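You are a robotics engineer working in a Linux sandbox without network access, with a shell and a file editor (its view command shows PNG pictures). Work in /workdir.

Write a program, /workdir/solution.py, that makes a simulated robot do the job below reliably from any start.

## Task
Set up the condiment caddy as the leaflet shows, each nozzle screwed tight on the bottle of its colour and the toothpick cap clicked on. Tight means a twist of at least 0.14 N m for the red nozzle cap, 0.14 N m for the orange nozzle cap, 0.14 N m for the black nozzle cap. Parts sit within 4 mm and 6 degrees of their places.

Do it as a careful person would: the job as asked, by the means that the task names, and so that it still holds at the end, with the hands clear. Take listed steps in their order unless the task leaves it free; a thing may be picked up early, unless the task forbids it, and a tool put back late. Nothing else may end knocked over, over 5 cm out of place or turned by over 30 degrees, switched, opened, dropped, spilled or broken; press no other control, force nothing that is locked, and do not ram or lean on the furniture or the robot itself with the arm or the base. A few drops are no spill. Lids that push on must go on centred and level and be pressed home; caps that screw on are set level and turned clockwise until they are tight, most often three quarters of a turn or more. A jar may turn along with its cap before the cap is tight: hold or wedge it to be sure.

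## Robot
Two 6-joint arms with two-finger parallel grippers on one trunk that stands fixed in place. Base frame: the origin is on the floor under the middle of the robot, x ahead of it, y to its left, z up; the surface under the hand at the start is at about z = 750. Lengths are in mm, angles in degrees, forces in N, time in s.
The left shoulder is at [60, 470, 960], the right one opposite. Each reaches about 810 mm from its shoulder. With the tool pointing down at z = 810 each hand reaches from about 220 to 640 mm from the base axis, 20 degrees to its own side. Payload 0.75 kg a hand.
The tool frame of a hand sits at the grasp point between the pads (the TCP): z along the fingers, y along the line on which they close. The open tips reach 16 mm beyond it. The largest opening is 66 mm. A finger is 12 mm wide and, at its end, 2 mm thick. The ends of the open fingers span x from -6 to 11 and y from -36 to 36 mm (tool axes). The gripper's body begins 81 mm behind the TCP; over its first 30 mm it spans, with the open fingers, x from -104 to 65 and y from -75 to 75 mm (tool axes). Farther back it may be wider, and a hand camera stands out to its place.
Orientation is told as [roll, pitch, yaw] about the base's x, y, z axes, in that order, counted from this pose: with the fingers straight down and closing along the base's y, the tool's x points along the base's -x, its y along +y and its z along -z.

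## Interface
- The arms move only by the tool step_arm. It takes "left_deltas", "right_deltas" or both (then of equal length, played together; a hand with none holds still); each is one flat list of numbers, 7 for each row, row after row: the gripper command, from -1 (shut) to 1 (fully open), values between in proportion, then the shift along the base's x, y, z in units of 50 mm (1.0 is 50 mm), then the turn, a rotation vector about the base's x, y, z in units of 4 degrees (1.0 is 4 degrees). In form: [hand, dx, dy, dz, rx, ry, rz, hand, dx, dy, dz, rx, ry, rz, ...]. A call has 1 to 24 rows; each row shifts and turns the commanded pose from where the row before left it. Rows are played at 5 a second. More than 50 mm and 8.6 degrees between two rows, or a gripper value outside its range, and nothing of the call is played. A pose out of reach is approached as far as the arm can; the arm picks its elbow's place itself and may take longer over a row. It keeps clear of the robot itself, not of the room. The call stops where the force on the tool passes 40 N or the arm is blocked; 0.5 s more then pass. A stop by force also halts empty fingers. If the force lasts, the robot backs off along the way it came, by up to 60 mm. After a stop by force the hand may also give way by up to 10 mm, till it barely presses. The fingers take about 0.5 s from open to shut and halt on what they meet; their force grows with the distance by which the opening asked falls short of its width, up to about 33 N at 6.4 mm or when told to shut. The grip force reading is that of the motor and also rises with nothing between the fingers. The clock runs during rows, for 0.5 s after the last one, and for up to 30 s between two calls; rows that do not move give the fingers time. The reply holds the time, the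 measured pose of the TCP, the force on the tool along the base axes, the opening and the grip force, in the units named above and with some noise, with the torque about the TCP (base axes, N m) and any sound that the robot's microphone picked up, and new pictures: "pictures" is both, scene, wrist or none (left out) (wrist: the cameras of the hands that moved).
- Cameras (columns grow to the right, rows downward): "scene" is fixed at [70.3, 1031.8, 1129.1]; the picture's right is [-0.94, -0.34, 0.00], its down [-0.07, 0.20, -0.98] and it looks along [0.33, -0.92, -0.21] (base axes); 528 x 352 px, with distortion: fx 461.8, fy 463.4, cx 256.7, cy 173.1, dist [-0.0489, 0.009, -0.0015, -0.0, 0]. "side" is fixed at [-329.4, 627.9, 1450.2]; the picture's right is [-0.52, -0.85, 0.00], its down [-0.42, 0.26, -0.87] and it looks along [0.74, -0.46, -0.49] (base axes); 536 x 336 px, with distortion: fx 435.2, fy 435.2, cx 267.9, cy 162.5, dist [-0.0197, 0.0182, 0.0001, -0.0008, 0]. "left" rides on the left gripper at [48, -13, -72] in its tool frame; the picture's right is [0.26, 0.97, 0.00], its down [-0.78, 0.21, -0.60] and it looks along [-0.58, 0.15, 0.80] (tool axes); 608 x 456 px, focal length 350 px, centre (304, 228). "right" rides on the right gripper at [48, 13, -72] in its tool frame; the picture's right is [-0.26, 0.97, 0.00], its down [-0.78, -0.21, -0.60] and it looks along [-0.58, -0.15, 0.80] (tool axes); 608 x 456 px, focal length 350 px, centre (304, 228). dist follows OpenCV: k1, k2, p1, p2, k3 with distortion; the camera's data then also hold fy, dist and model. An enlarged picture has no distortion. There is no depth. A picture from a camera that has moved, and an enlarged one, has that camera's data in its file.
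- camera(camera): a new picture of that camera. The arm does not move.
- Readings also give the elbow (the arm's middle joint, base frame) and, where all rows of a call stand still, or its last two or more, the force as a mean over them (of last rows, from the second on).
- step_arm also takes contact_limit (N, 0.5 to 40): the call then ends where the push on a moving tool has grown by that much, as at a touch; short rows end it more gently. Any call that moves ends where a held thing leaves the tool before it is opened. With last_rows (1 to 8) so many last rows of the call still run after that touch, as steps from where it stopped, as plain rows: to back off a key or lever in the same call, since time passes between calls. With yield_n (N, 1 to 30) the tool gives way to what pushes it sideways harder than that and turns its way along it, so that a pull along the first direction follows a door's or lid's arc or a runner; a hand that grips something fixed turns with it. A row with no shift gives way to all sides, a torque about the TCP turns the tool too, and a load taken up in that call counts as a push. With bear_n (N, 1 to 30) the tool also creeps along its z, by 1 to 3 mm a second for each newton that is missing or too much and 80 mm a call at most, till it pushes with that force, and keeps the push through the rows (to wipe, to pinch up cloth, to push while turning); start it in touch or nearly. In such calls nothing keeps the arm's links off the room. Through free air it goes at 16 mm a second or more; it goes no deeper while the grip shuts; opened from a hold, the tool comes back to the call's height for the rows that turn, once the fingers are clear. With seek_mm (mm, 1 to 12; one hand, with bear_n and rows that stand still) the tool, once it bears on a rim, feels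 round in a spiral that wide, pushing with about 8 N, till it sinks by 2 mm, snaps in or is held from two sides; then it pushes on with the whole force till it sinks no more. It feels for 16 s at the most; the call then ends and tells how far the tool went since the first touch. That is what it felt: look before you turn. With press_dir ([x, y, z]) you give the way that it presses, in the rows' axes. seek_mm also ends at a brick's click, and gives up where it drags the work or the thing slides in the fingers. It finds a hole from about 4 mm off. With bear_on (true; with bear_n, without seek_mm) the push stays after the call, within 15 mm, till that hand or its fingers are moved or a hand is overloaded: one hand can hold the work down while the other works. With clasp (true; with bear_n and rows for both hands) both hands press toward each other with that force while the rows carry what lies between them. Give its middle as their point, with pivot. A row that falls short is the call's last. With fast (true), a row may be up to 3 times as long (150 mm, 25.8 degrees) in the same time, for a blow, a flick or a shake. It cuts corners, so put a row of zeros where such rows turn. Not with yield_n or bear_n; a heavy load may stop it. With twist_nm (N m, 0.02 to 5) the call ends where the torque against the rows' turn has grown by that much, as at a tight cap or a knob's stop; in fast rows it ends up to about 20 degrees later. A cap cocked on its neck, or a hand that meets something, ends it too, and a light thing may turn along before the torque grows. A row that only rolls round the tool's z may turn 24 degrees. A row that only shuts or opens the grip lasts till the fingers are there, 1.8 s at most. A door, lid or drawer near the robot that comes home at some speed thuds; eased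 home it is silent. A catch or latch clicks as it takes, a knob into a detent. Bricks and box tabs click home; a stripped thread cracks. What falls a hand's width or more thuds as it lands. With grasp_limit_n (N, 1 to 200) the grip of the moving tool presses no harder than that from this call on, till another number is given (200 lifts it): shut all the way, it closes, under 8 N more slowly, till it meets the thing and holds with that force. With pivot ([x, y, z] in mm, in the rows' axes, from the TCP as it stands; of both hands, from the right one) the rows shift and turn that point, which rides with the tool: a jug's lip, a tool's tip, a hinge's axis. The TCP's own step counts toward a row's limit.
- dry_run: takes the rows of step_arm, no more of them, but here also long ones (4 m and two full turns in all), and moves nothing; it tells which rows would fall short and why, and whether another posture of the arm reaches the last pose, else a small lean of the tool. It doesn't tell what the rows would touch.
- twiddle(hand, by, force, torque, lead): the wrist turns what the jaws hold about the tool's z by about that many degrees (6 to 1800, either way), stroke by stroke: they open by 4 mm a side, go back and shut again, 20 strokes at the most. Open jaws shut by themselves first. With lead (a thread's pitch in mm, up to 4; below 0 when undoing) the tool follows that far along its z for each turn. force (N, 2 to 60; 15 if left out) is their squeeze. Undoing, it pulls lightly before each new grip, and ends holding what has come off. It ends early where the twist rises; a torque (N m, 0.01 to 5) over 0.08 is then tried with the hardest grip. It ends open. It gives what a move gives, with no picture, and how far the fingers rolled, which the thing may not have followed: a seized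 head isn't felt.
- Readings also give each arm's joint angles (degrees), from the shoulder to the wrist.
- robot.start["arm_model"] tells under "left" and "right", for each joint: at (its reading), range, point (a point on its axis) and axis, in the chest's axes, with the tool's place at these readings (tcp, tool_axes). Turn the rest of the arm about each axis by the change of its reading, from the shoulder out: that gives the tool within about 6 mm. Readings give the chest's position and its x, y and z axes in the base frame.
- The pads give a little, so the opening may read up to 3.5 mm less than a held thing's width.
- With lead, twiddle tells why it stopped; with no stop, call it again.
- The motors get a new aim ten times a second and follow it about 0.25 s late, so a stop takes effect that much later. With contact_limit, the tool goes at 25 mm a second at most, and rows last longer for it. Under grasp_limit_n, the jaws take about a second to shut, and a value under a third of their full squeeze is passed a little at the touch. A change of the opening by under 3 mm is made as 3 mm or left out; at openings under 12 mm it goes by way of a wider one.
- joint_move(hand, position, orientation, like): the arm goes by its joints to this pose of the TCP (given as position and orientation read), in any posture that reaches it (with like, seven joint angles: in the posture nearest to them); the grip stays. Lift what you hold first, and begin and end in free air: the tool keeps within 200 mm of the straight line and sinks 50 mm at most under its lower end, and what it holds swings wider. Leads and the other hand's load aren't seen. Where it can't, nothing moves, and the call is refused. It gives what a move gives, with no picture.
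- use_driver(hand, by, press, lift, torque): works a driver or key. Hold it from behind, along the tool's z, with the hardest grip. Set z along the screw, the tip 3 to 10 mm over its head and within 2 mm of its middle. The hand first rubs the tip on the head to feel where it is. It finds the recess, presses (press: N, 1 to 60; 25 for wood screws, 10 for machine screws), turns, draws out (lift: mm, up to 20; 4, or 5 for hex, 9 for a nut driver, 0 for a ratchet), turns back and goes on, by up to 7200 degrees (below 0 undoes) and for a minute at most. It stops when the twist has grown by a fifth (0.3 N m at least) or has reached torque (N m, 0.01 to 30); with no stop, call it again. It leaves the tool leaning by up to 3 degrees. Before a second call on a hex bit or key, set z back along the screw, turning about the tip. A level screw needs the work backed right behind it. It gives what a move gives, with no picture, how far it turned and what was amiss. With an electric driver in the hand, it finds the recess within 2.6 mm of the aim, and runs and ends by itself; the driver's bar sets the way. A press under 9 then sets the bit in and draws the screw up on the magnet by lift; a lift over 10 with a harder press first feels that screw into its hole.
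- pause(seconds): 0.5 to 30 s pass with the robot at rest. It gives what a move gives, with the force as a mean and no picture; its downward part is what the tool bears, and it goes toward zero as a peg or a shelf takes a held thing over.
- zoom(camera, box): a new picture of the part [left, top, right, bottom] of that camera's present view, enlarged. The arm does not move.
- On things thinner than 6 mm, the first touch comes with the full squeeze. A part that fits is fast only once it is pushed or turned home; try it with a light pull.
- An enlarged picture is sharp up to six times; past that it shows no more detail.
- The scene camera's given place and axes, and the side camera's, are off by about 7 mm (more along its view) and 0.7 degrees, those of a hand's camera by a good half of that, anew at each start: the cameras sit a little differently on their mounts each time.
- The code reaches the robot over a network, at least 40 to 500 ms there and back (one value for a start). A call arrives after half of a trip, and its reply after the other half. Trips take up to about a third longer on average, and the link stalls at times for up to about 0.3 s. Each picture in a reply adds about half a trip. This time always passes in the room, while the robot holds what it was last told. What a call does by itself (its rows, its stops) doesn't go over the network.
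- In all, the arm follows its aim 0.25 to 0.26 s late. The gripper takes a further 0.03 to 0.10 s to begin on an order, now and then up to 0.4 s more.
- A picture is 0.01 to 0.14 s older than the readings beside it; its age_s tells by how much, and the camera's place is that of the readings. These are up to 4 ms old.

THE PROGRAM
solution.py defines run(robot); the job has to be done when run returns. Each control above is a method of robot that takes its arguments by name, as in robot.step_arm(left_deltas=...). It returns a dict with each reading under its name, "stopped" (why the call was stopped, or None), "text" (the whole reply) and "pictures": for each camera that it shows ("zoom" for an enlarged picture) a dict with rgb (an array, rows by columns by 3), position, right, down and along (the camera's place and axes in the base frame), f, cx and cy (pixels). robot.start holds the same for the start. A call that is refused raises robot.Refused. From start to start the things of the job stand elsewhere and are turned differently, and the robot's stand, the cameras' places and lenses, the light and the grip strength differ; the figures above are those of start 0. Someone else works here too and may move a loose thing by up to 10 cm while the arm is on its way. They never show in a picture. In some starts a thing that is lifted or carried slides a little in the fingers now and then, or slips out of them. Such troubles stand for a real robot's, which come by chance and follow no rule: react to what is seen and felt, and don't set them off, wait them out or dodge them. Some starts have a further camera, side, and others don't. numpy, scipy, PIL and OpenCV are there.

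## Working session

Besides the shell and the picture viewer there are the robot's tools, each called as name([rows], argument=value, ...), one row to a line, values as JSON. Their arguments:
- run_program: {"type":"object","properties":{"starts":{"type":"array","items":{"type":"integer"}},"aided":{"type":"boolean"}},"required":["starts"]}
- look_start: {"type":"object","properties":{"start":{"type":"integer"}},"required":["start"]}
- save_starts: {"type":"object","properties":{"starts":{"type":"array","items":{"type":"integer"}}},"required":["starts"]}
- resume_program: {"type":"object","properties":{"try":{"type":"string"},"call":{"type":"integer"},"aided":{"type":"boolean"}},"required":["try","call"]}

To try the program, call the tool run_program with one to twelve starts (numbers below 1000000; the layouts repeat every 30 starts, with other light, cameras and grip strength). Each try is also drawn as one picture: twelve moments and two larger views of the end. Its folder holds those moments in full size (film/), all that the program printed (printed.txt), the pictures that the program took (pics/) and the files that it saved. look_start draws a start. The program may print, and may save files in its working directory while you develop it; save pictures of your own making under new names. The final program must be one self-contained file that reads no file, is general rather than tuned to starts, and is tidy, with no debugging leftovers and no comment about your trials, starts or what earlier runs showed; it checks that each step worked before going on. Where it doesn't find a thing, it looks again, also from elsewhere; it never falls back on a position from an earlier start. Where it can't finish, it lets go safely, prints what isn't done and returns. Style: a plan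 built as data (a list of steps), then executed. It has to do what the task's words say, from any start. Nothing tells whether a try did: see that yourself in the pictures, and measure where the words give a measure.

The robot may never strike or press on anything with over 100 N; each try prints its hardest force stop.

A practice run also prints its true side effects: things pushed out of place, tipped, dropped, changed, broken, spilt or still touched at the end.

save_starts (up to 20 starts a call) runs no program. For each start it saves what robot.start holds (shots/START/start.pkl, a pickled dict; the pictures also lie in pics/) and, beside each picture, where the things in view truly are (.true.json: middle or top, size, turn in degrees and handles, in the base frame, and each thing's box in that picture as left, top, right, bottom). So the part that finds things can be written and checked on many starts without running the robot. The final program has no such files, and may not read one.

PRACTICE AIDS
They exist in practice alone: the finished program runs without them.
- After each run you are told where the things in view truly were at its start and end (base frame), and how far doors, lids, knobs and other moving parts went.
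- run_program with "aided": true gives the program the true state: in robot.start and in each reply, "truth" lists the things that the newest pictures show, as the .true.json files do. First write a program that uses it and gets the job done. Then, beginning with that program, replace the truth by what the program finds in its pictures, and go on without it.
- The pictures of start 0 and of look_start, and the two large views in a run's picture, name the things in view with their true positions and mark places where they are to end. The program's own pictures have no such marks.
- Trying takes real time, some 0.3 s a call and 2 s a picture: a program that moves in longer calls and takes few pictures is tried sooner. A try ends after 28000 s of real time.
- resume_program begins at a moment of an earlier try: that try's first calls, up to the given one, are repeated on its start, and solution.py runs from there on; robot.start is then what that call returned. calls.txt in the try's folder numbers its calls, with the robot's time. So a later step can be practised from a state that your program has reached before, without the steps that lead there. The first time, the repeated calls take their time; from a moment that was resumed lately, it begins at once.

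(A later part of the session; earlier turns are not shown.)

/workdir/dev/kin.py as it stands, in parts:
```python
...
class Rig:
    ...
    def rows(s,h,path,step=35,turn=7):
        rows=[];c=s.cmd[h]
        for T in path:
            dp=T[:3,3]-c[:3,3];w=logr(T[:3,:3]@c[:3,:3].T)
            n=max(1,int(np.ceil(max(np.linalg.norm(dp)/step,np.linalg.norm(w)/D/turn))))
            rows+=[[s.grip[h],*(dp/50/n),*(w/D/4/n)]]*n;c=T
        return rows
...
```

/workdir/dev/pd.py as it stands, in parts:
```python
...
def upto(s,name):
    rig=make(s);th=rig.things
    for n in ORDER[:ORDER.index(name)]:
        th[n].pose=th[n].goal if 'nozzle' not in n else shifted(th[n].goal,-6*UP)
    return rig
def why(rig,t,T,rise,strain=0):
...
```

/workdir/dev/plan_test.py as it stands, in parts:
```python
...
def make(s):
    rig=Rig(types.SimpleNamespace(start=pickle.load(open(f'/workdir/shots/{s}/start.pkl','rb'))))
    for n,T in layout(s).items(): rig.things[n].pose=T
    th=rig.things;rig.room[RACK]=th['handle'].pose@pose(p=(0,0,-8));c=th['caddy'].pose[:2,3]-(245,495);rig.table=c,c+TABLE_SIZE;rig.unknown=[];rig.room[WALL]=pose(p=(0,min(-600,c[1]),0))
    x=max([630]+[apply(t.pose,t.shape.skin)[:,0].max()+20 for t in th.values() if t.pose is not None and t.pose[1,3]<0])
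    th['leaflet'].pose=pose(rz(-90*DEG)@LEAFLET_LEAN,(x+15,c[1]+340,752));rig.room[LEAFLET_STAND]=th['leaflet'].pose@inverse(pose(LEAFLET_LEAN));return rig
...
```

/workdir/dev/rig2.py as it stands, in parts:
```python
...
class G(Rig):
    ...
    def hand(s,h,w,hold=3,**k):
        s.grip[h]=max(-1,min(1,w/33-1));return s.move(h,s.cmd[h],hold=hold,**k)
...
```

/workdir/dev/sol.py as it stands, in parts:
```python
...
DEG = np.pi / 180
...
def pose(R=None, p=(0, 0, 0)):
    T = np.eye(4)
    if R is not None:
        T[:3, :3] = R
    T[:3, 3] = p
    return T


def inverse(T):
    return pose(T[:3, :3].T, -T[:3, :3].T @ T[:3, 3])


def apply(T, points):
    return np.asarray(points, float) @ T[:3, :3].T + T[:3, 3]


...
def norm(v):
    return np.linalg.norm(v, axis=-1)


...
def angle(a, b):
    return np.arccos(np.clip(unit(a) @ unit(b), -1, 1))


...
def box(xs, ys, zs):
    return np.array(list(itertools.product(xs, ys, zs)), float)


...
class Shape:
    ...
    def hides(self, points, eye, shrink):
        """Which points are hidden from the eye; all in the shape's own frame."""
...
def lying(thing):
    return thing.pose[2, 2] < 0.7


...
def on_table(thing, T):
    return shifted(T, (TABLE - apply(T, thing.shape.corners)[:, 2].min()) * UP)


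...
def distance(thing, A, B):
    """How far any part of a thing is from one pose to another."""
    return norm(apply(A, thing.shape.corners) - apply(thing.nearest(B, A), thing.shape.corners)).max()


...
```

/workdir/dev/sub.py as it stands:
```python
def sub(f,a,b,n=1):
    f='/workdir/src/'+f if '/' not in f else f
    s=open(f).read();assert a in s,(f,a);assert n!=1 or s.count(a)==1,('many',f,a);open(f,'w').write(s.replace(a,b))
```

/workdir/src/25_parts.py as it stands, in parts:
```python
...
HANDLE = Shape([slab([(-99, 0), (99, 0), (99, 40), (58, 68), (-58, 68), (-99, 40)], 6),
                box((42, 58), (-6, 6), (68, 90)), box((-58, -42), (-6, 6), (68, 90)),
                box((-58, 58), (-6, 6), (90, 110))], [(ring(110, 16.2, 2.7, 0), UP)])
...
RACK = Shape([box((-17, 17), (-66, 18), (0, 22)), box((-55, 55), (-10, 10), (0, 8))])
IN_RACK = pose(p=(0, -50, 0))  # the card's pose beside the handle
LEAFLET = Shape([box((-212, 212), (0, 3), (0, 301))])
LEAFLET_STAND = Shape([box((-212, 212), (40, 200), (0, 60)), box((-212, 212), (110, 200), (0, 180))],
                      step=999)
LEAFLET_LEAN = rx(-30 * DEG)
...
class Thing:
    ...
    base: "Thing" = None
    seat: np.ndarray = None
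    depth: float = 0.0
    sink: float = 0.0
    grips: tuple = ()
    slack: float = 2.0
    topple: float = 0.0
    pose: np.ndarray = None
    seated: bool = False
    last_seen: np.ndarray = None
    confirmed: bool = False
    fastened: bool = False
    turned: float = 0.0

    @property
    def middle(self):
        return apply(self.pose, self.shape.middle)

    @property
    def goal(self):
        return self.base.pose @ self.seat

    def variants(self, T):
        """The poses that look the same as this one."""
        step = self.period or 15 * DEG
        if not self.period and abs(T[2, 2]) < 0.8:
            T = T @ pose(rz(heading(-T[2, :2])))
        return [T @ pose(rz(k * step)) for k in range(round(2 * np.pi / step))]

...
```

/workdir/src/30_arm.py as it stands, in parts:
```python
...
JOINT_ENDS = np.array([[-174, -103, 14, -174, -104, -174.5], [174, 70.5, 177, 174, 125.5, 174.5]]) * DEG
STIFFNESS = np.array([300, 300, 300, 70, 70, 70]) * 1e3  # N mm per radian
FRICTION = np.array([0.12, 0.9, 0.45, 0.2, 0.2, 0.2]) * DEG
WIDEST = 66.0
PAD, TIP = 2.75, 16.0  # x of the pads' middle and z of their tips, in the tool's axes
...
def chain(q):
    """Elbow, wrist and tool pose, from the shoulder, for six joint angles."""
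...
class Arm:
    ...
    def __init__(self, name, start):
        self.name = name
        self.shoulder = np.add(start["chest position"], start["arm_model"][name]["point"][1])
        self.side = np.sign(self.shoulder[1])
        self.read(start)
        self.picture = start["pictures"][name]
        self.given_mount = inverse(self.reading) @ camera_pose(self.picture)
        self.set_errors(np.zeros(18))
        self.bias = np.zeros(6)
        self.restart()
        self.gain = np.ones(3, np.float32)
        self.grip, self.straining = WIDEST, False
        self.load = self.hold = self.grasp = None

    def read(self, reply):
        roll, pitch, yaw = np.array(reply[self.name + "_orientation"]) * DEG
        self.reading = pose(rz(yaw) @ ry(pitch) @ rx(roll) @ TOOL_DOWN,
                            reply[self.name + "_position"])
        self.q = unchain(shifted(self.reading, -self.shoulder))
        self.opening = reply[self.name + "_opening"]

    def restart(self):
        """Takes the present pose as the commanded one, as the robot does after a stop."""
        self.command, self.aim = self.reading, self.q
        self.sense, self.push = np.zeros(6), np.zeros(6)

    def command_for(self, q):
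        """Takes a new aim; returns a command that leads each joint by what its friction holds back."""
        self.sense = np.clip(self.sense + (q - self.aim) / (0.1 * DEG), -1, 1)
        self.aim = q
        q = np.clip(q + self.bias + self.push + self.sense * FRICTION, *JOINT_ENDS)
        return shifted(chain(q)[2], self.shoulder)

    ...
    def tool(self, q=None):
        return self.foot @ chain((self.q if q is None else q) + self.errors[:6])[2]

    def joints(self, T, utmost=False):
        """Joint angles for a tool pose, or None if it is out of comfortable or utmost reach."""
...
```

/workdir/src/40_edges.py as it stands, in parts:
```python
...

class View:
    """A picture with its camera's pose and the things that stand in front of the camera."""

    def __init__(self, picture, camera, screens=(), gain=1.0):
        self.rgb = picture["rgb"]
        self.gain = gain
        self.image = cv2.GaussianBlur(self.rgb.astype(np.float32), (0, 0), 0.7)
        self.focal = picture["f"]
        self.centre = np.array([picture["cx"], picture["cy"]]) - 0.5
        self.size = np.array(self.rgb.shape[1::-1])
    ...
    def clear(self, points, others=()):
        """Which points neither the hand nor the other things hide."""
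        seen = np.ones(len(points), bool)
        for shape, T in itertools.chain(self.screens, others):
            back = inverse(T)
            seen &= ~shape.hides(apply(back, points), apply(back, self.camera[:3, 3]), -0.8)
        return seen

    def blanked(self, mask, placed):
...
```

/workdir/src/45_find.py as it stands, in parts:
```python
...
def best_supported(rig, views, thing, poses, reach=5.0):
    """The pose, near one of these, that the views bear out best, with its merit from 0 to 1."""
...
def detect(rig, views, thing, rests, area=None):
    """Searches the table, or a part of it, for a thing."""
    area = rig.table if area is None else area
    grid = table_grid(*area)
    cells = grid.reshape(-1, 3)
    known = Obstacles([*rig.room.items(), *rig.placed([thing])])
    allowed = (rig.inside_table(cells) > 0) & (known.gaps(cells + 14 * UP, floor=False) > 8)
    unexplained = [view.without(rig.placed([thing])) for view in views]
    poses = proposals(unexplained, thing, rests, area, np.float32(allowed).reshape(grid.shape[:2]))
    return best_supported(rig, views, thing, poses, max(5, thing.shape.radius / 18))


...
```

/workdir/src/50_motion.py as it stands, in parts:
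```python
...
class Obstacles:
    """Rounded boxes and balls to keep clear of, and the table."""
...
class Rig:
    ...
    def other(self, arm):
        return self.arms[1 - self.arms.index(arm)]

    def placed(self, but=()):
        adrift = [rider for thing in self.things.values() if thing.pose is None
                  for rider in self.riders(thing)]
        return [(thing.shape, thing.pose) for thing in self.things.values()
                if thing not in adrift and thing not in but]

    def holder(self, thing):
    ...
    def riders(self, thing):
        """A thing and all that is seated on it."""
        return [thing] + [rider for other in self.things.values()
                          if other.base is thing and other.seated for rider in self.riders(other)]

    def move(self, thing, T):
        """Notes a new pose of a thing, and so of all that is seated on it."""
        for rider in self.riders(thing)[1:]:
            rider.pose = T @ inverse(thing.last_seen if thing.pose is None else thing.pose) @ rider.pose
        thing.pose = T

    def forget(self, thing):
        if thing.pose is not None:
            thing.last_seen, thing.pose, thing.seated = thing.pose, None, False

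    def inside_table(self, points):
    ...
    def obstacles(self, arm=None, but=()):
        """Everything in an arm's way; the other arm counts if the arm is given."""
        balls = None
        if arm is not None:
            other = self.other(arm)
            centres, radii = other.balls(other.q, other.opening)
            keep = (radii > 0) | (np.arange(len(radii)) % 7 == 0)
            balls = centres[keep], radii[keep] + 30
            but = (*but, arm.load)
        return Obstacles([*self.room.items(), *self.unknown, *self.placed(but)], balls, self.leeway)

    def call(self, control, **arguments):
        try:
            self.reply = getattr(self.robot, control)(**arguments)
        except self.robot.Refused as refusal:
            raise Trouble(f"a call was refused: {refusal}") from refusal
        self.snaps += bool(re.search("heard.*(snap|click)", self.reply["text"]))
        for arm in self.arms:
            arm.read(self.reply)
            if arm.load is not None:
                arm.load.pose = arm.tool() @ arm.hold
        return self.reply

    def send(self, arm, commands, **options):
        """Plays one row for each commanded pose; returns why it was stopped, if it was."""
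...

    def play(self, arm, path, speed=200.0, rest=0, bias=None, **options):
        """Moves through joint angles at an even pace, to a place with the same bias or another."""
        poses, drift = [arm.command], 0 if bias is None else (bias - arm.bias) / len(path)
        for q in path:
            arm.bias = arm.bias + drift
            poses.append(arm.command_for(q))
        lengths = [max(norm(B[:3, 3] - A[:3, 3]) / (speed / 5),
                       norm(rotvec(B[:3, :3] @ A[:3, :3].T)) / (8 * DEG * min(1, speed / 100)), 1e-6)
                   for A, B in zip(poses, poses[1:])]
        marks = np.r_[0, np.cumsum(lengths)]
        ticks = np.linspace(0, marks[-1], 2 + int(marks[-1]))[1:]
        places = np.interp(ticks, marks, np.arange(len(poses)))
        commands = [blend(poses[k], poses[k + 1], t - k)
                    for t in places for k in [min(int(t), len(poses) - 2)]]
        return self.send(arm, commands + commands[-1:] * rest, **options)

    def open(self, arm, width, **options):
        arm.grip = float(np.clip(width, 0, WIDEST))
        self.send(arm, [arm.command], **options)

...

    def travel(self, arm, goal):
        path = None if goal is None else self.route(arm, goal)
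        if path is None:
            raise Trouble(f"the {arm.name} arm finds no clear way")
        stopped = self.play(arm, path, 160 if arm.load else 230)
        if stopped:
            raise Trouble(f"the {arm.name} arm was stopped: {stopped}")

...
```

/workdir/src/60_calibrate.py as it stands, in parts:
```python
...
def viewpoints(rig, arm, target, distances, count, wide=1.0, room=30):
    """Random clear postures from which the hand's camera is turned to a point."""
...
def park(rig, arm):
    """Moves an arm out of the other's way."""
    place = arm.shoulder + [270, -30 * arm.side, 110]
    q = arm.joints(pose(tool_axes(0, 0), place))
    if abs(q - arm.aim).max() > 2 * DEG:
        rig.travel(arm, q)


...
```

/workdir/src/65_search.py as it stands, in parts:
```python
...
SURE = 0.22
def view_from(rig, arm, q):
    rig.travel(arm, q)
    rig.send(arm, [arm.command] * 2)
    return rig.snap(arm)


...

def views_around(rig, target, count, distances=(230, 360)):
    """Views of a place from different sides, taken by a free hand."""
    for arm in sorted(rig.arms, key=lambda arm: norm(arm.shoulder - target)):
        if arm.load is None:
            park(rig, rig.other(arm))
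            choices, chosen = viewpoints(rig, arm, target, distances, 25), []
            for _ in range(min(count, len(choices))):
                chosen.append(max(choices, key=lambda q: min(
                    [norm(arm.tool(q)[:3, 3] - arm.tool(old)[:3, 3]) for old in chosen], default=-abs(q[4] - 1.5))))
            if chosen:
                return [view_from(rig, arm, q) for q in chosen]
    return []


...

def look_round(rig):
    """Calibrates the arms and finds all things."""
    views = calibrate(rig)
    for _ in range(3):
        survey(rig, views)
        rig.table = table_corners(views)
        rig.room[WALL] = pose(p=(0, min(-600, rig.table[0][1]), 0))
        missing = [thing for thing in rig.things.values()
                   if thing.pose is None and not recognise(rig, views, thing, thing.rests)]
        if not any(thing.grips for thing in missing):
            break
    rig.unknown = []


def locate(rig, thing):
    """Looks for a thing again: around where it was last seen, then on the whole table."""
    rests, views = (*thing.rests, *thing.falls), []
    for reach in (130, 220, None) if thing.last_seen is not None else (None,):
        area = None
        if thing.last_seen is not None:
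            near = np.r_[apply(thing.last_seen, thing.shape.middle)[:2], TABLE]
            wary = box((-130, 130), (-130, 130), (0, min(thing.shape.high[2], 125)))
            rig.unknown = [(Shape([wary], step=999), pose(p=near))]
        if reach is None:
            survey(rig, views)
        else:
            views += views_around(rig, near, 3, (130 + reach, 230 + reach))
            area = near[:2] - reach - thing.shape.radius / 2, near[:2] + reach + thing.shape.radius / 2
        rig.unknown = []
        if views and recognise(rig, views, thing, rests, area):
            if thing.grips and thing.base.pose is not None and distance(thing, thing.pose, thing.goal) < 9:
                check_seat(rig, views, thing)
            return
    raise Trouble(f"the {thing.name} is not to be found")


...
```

```bash
cd /workdir/dev; cat > t9.py <<'E'
from pd import *
for s,name in((0,'black nozzle'),(16,'red nozzle')):
  for rig in(make(s),upto(s,name)):
    t=rig.things[name];print(s,name,t.pose[:3,2].round(2),t.pose[:3,3].round(),rig.things['leaflet'].pose[:3,3])
    for st in(0,22,40,62): print(st);why(rig,t,t.pose,30,st)
E
OMP_NUM_THREADS=1 python3 t9.py | grep -v "^[0-9]*$" | cut -c1-170
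```

```text
0 black nozzle [ 0.81 -0.39 -0.44] [652. -40. 772.] [ 720.07 -313.    752.  ]
   left 781 {'up': 928, 'far': 536} (-99,)
   right 731 {'up': 928, 'far': 463, 'J2': 54, 'fing': 7, 'J5': 10, 'J4': 2} (-19.1, -5.1, -19.1, 120.0, 17.0)
   left 781 {'up': 1856, 'far': 1072} (-99,)
   right 731 {'up': 1856, 'far': 956, 'J2': 79, 'J5': 21, 'J4': 11, 'fing': 5} (-17.9, -4.6, -17.9, 140.0, 17.0)
   left 781 {'up': 1856, 'far': 1072} (-99,)
   right 731 {'up': 1856, 'far': 972, 'J2': 82, 'fing': 7, 'J5': 9, 'J4': 2} (-5.1, -5.1, -3.2, 150.0, -75.0)
   left 781 {'up': 1856, 'far': 1072} (-99,)
   right 731 {'up': 1856, 'far': 994, 'J2': 61, 'J5': 8, 'fing': 4, 'J4': 4, 'J6': 1} (-25.4, -3.9, -25.4, 90.0, 0.0)
0 black nozzle [ 0.81 -0.39 -0.44] [652. -40. 772.] [ 720.07 -313.    752.  ]
   left 781 {'up': 928, 'far': 536} (-99,)
   right 731 {'up': 928, 'far': 463, 'J2': 54, 'fing': 7, 'J5': 10, 'J4': 2} (-19.4, -5.1, -19.4, 120.0, 59.0)
   left 781 {'up': 1856, 'far': 1072} (-99,)
   right 731 {'up': 1856, 'far': 956, 'J2': 79, 'J5': 21, 'J4': 11, 'fing': 5} (-17.9, -4.6, -17.9, 140.0, 17.0)
   left 781 {'up': 1856, 'far': 1072} (-99,)
   right 731 {'up': 1856, 'far': 972, 'J2': 82, 'fing': 7, 'J5': 9, 'J4': 2} (-18.3, -5.1, -18.3, 150.0, 59.0)
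   left 781 {'up': 1856, 'far': 1072} (-99,)
   right 731 {'up': 1856, 'far': 994, 'J2': 61, 'J5': 8, 'fing': 4, 'J4': 4, 'J6': 1} (-34.3, -3.9, -34.3, 90.0, 1.0)
16 red nozzle [-0.86  0.26 -0.44] [522. 272. 772.] [ 696.49 -216.    752.  ]
   left 502 {'up': 928, 'far': 147, 'way': 4, 'body': 9, 'fing': 230, 'OK': 58, 'J2': 24, 'J5': 10, 'J4': 40, 'J6': 14} (9.4, 9.4, 33.0, 115.0, -156.0)
   right 874 {'up': 928, 'far': 536} (-99,)
   left 502 {'up': 1856, 'far': 279, 'J2': 56, 'body': 46, 'fing': 441, 'OK': 114, 'way': 10, 'J5': 16, 'J4': 79, 'J6': 31} (10.7, 10.7, 31.5, 70.0, -156.0)
   right 874 {'up': 1856, 'far': 1072} (-99,)
   left 502 {'up': 1856, 'far': 268, 'J2': 54, 'fing': 406, 'body': 77, 'OK': 134, 'J5': 18, 'way': 7, 'J4': 70, 'J6': 38} (10.7, 10.7, 12.0, 70.0, -156.0)
   right 874 {'up': 1856, 'far': 1072} (-99,)
   left 502 {'up': 1856, 'J2': 43, 'far': 291, 'fing': 372, 'body': 79, 'OK': 166, 'J5': 18, 'J4': 63, 'way': 8, 'J6': 32} (10.7, 10.7, 28.2, 70.0, -156.0)
   right 874 {'up': 1856, 'far': 1072} (-99,)
16 red nozzle [-0.86  0.26 -0.44] [522. 272. 772.] [ 696.49 -216.    752.  ]
   left 502 {'up': 928, 'far': 147, 'way': 4, 'body': 6, 'fing': 230, 'OK': 61, 'J2': 24, 'J5': 10, 'J4': 40, 'J6': 14} (9.4, 9.4, 46.0, 115.0, -156.0)
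   right 874 {'up': 928, 'far': 536} (-99,)
   left 502 {'up': 1856, 'far': 279, 'J2': 56, 'way': 11, 'body': 32, 'fing': 441, 'OK': 127, 'J5': 16, 'J4': 79, 'J6': 31} (10.7, 10.7, 33.9, 70.0, -156.0)
   right 874 {'up': 1856, 'far': 1072} (-99,)
   left 502 {'up': 1856, 'far': 268, 'J2': 54, 'fing': 406, 'way': 12, 'body': 53, 'OK': 153, 'J5': 18, 'J4': 70, 'J6': 38} (10.7, 10.7, 30.9, 70.0, -156.0)
   right 874 {'up': 1856, 'far': 1072} (-99,)
   left 502 {'up': 1856, 'J2': 43, 'far': 291, 'fing': 372, 'OK': 206, 'body': 41, 'way': 6, 'J5': 18, 'J4': 63, 'J6': 32} (10.7, 10.7, 28.2, 70.0, -156.0)
   right 874 {'up': 1856, 'far': 1072} (-99,)
```

View /workdir/start0/pics/000_side.png

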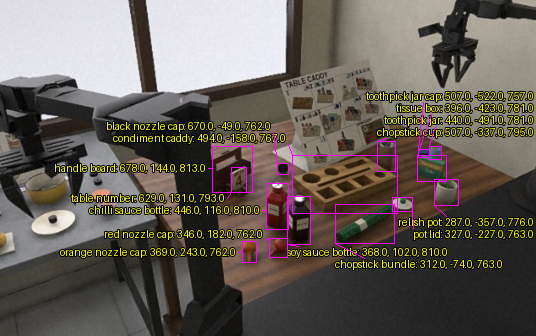

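```bash
cd /workdir; cp -r src dev/src_025; cat > dev/e1.py <<'E'
from sub import sub
# --- sag model, restart
sub('30_arm.py','''FRICTION = np.array([0.12, 0.9, 0.45, 0.2, 0.2, 0.2]) * DEG
''','''FRICTION = np.array([0.1, 0.85, 0.38, 0.15, 0.2, 0.2]) * DEG
WEIGHTS = np.array([15.9, 1.5, 3.2, 270, 260])  # N at elbow, wrist and tool; N mm along its x and y
''')
sub('30_arm.py','''        self.bias = np.zeros(6)
        self.restart()
''','''        self.restart()
''')
sub('30_arm.py','''        """Takes the present pose as the commanded one, as the robot does after a stop."""
        self.command, self.aim = self.reading, self.q
        self.sense, self.push = np.zeros(6), np.zeros(6)
''','''        """Takes the arm to be at rest where it was told to be, as it is after a stop."""
        self.aim = self.q
        self.bias, self.sense, self.push = np.zeros((3, 6))
        self.command = self.command_for(self.q)

    def sag(self, q):
        """How far the arm's own weight turns its soft joints."""
        heights = np.array([[elbow[2], wrist[2], T[2, 3], T[2, 0], T[2, 1] * self.side]
                            for elbow, wrist, T in map(chain, q + 1e-4 * np.eye(7, 6))])
        return (heights[6] - heights[:6]) @ WEIGHTS / 1e-4 / STIFFNESS
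''')
sub('30_arm.py','''returns a command that leads each joint by what its friction holds back."""''','''returns a command that makes up for the joints' sag and friction."""''')
sub('30_arm.py','np.clip(q + self.bias + self.push + self.sense * FRICTION, *JOINT_ENDS)','np.clip(q - self.sag(q) + self.bias + self.push + self.sense * FRICTION, *JOINT_ENDS)')
sub('50_motion.py','''    def play(self, arm, path, speed=200.0, rest=0, bias=None, **options):
        """Moves through joint angles at an even pace, to a place with the same bias or another."""
        poses, drift = [arm.command], 0 if bias is None else (bias - arm.bias) / len(path)
        for q in path:
            arm.bias = arm.bias + drift
            poses.append(arm.command_for(q))
''','''    def play(self, arm, path, speed=200.0, rest=0, **options):
        """Moves through joint angles at an even pace, then rests for some rows."""
        poses = [arm.command, *map(arm.command_for, path)]
''')
sub('50_motion.py','''    def travel(self, arm, goal):
        path = None''','''    def travel(self, arm, goal, rest=4):
        path = None''')
sub('50_motion.py','160 if arm.load else 230)','160 if arm.load else 230, rest)')
sub('60_calibrate.py','''        rig.travel(arm, q)


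def caddy_c''','''        rig.travel(arm, q, 0)


def caddy_c''')
sub('60_calibrate.py','''            rig.travel(arm, q)
            rig.send(arm, [arm.command] * 2)
            view''','''            rig.travel(arm, q, 6)
            view''')
sub('65_search.py','''    rig.travel(arm, q)
    rig.send(arm, [arm.command] * 2)
    return''','''    rig.travel(arm, q, 6)
    return''')
# --- riders
sub('25_parts.py','''    seated: bool = False
    last_seen: np.ndarray = None
''','''    seated: bool = False
    on_base: np.ndarray = None
    last_seen: np.ndarray = None
    taken_from: np.ndarray = None
''')
sub('50_motion.py','''        for rider in self.riders(thing)[1:]:
            rider.pose = T @ inverse(thing.last_seen if thing.pose is None else thing.pose) @ rider.pose
        thing.pose = T
''','''        thing.pose = T
        if thing.seated:
            thing.on_base = inverse(thing.base.pose) @ T
        for rider in self.riders(thing)[1:]:
            rider.pose = rider.base.pose @ rider.on_base
''')
sub('50_motion.py','''        adrift = [rider for thing in self.things.values() if thing.pose is None
                  for rider in self.riders(thing)]
        return [(thing.shape, thing.pose) for thing in self.things.values()
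                if thing not in adrift and thing not in but]
''','''        adrift = [rider for thing in self.things.values() if thing.pose is None
                  for rider in self.riders(thing)]
        return [(thing.shape, thing.pose) for thing in self.things.values()
                if thing not in adrift and thing not in but]
''')
sub('50_motion.py','''        """Everything in an arm's way; the other arm counts if the arm is given."""''','''        """Everything but some things and their riders; for an arm, the other arm too."""''')
sub('50_motion.py','''            but = (*but, arm.load)
''','''            but = (*but, arm.load)
        but = [rider for thing in but if thing for rider in self.riders(thing)]
''')
sub('50_motion.py','arm.load.pose = arm.tool() @ arm.hold','self.move(arm.load, arm.tool() @ arm.hold)')
# --- visibility
sub('40_edges.py','''        seen = np.ones(len(points), bool)
        for shape, T in itertools.chain(self.screens, others):
            back = inverse(T)
            seen &= ~shape.hides(apply(back, points), apply(back, self.camera[:3, 3]), -0.8)
        return seen
''','''        return unhidden(points, self.camera[:3, 3], [*self.screens, *others], -0.8)
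''')
sub('40_edges.py','''class View:
''','''def unhidden(points, eye, placed, shrink=1.5):
    """Which points an eye sees past some shapes."""
    seen = np.ones(len(points), bool)
    for shape, T in placed:
        back = inverse(T)
        seen &= ~shape.hides(apply(back, points), apply(back, eye), shrink)
    return seen


class View:
''')
sub('25_parts.py','''    def variants(self, T):''','''    def dots(self, count=30):
        """Some points all over the thing."""
        return apply(self.pose, self.shape.skin[::1 + len(self.shape.skin) // count])

    def variants(self, T):''')
s=open('/workdir/src/65_search.py').read()
a=s.index('def views_around');b=s.index('def look_round')
s=s[:a]+'''def views_around(rig, points, count, distances=(230, 360)):
    """Views of some points from different sides; so many by each free hand."""
    target, placed = (points.min(axis=0) + points.max(axis=0)) / 2, rig.placed()
    views, known = [], np.zeros(len(points))

    def merit(choice):
        _, eye, seen = choice
        apart = min([1] + [angle(eye - target, view.camera[:3, 3] - target) for view in views])
        return (0.05 + (seen / (1 + known)).mean()) * apart

    for arm in [arm for arm in rig.arms if arm.load is None]:
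        park(rig, rig.other(arm))
        choices = [(q, eye, unhidden(points, eye, placed))
                   for q in viewpoints(rig, arm, target, distances, 30)
                   for eye in [(arm.tool(q) @ arm.mount)[:3, 3]]]
        for _ in range(min(count, len(choices))):
            q, _, seen = max(choices, key=merit)
            views.append(view_from(rig, arm, q))
            known += seen
    return views


def recognise_card(rig, views):
    """Finds the card beside the handle, and with it the rack in which both stand."""
    handle, card = rig.things["handle"], rig.things["card"]
    places = [P @ IN_RACK for P in handle.variants(handle.pose)]
    merit, T = best_supported(rig, views, card, places, 3)
    if merit > SURE / 3:
        card.pose, rig.room[RACK] = T, T @ inverse(card.rests[0] @ IN_RACK)


def recognise(rig, views, thing, rests, area=None):
    """Notes where the views show a thing; tells whether they do."""
    merit, T = detect(rig, views, thing, rests, area)
    if thing.shape is LEAFLET and T is not None and merit < 0.35:
        beside = [T @ pose(p=(x, 0, 0)) for x in range(-160, 161, 20)]
        merit, T = best_supported(rig, views, thing, beside, 12)
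    if thing.last_seen is not None:
        likely = [on_table(thing, thing.last_seen) if thing.taken_from is None else thing.taken_from]
        if thing.grips and thing.base.pose is not None:
            likely += [thing.goal] * (norm(thing.last_seen[:2, 3] - thing.goal[:2, 3]) < 25)
        merit, T = max((merit, T), best_supported(rig, views, thing, likely), key=lambda item: item[0])
        thing.confirmed = T is not None and distance(thing, T, thing.last_seen) < 5
    if merit < SURE * (0.5 if thing.shape is LEAFLET else 1):
        return False
    rig.move(thing, T)
    if thing.shape is LEAFLET:
        rig.room[LEAFLET_STAND] = T @ inverse(pose(LEAFLET_LEAN))
    if thing.shape is HANDLE and rig.things["card"].taken_from is None and not lying(thing):
        recognise_card(rig, views)
    return True


'''+s[b:]
s=s.replace('''            views += views_around(rig, near, 3, (130 + reach, 230 + reach))''','''            around = near + box((-0.6, 0, 0.6), (-0.6, 0, 0.6), [15 / reach]) * reach
            views += views_around(rig, around, 2, (130 + reach, 230 + reach))''')
open('/workdir/src/65_search.py','w').write(s)
sub('65_search.py','likely = [on_table(thing, thing.last_seen) if thing.taken_from is None else thing.taken_from]','likely = [P for P in (thing.last_seen, thing.taken_from) if P is not None]')
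sub('45_find.py','''    known = Obstacles([*rig.room.items(), *rig.placed([thing])])
''','''    known = Obstacles([(shape, T) for shape, T in [*rig.room.items(), *rig.placed([thing])]
                       if shape is not RACK or thing.topple is not None])
''')
E
cd dev && python3 e1.py && cd .. && ./build.sh && sed -n 1,12p dev/sub.py && grep -n "on_table(thing, thing.last_seen)" src/*.py
```

```text
def sub(f,a,b,n=1):
    f='/workdir/src/'+f if '/' not in f else f
    s=open(f).read();assert a in s,(f,a);assert n!=1 or s.count(a)==1,('many',f,a);open(f,'w').write(s.replace(a,b))
```

```bash
cd /workdir; wc -l src/*.py
```

```text
    36 src/00_head.py
    79 src/10_geometry.py
   110 src/20_shapes.py
   173 src/25_parts.py
   176 src/30_arm.py
   216 src/40_edges.py
   164 src/45_find.py
   288 src/50_motion.py
   142 src/60_calibrate.py
   141 src/65_search.py
   351 src/70_plan.py
   324 src/80_skills.py
   104 src/85_fasten.py
   136 src/90_job.py
  2440 total
```

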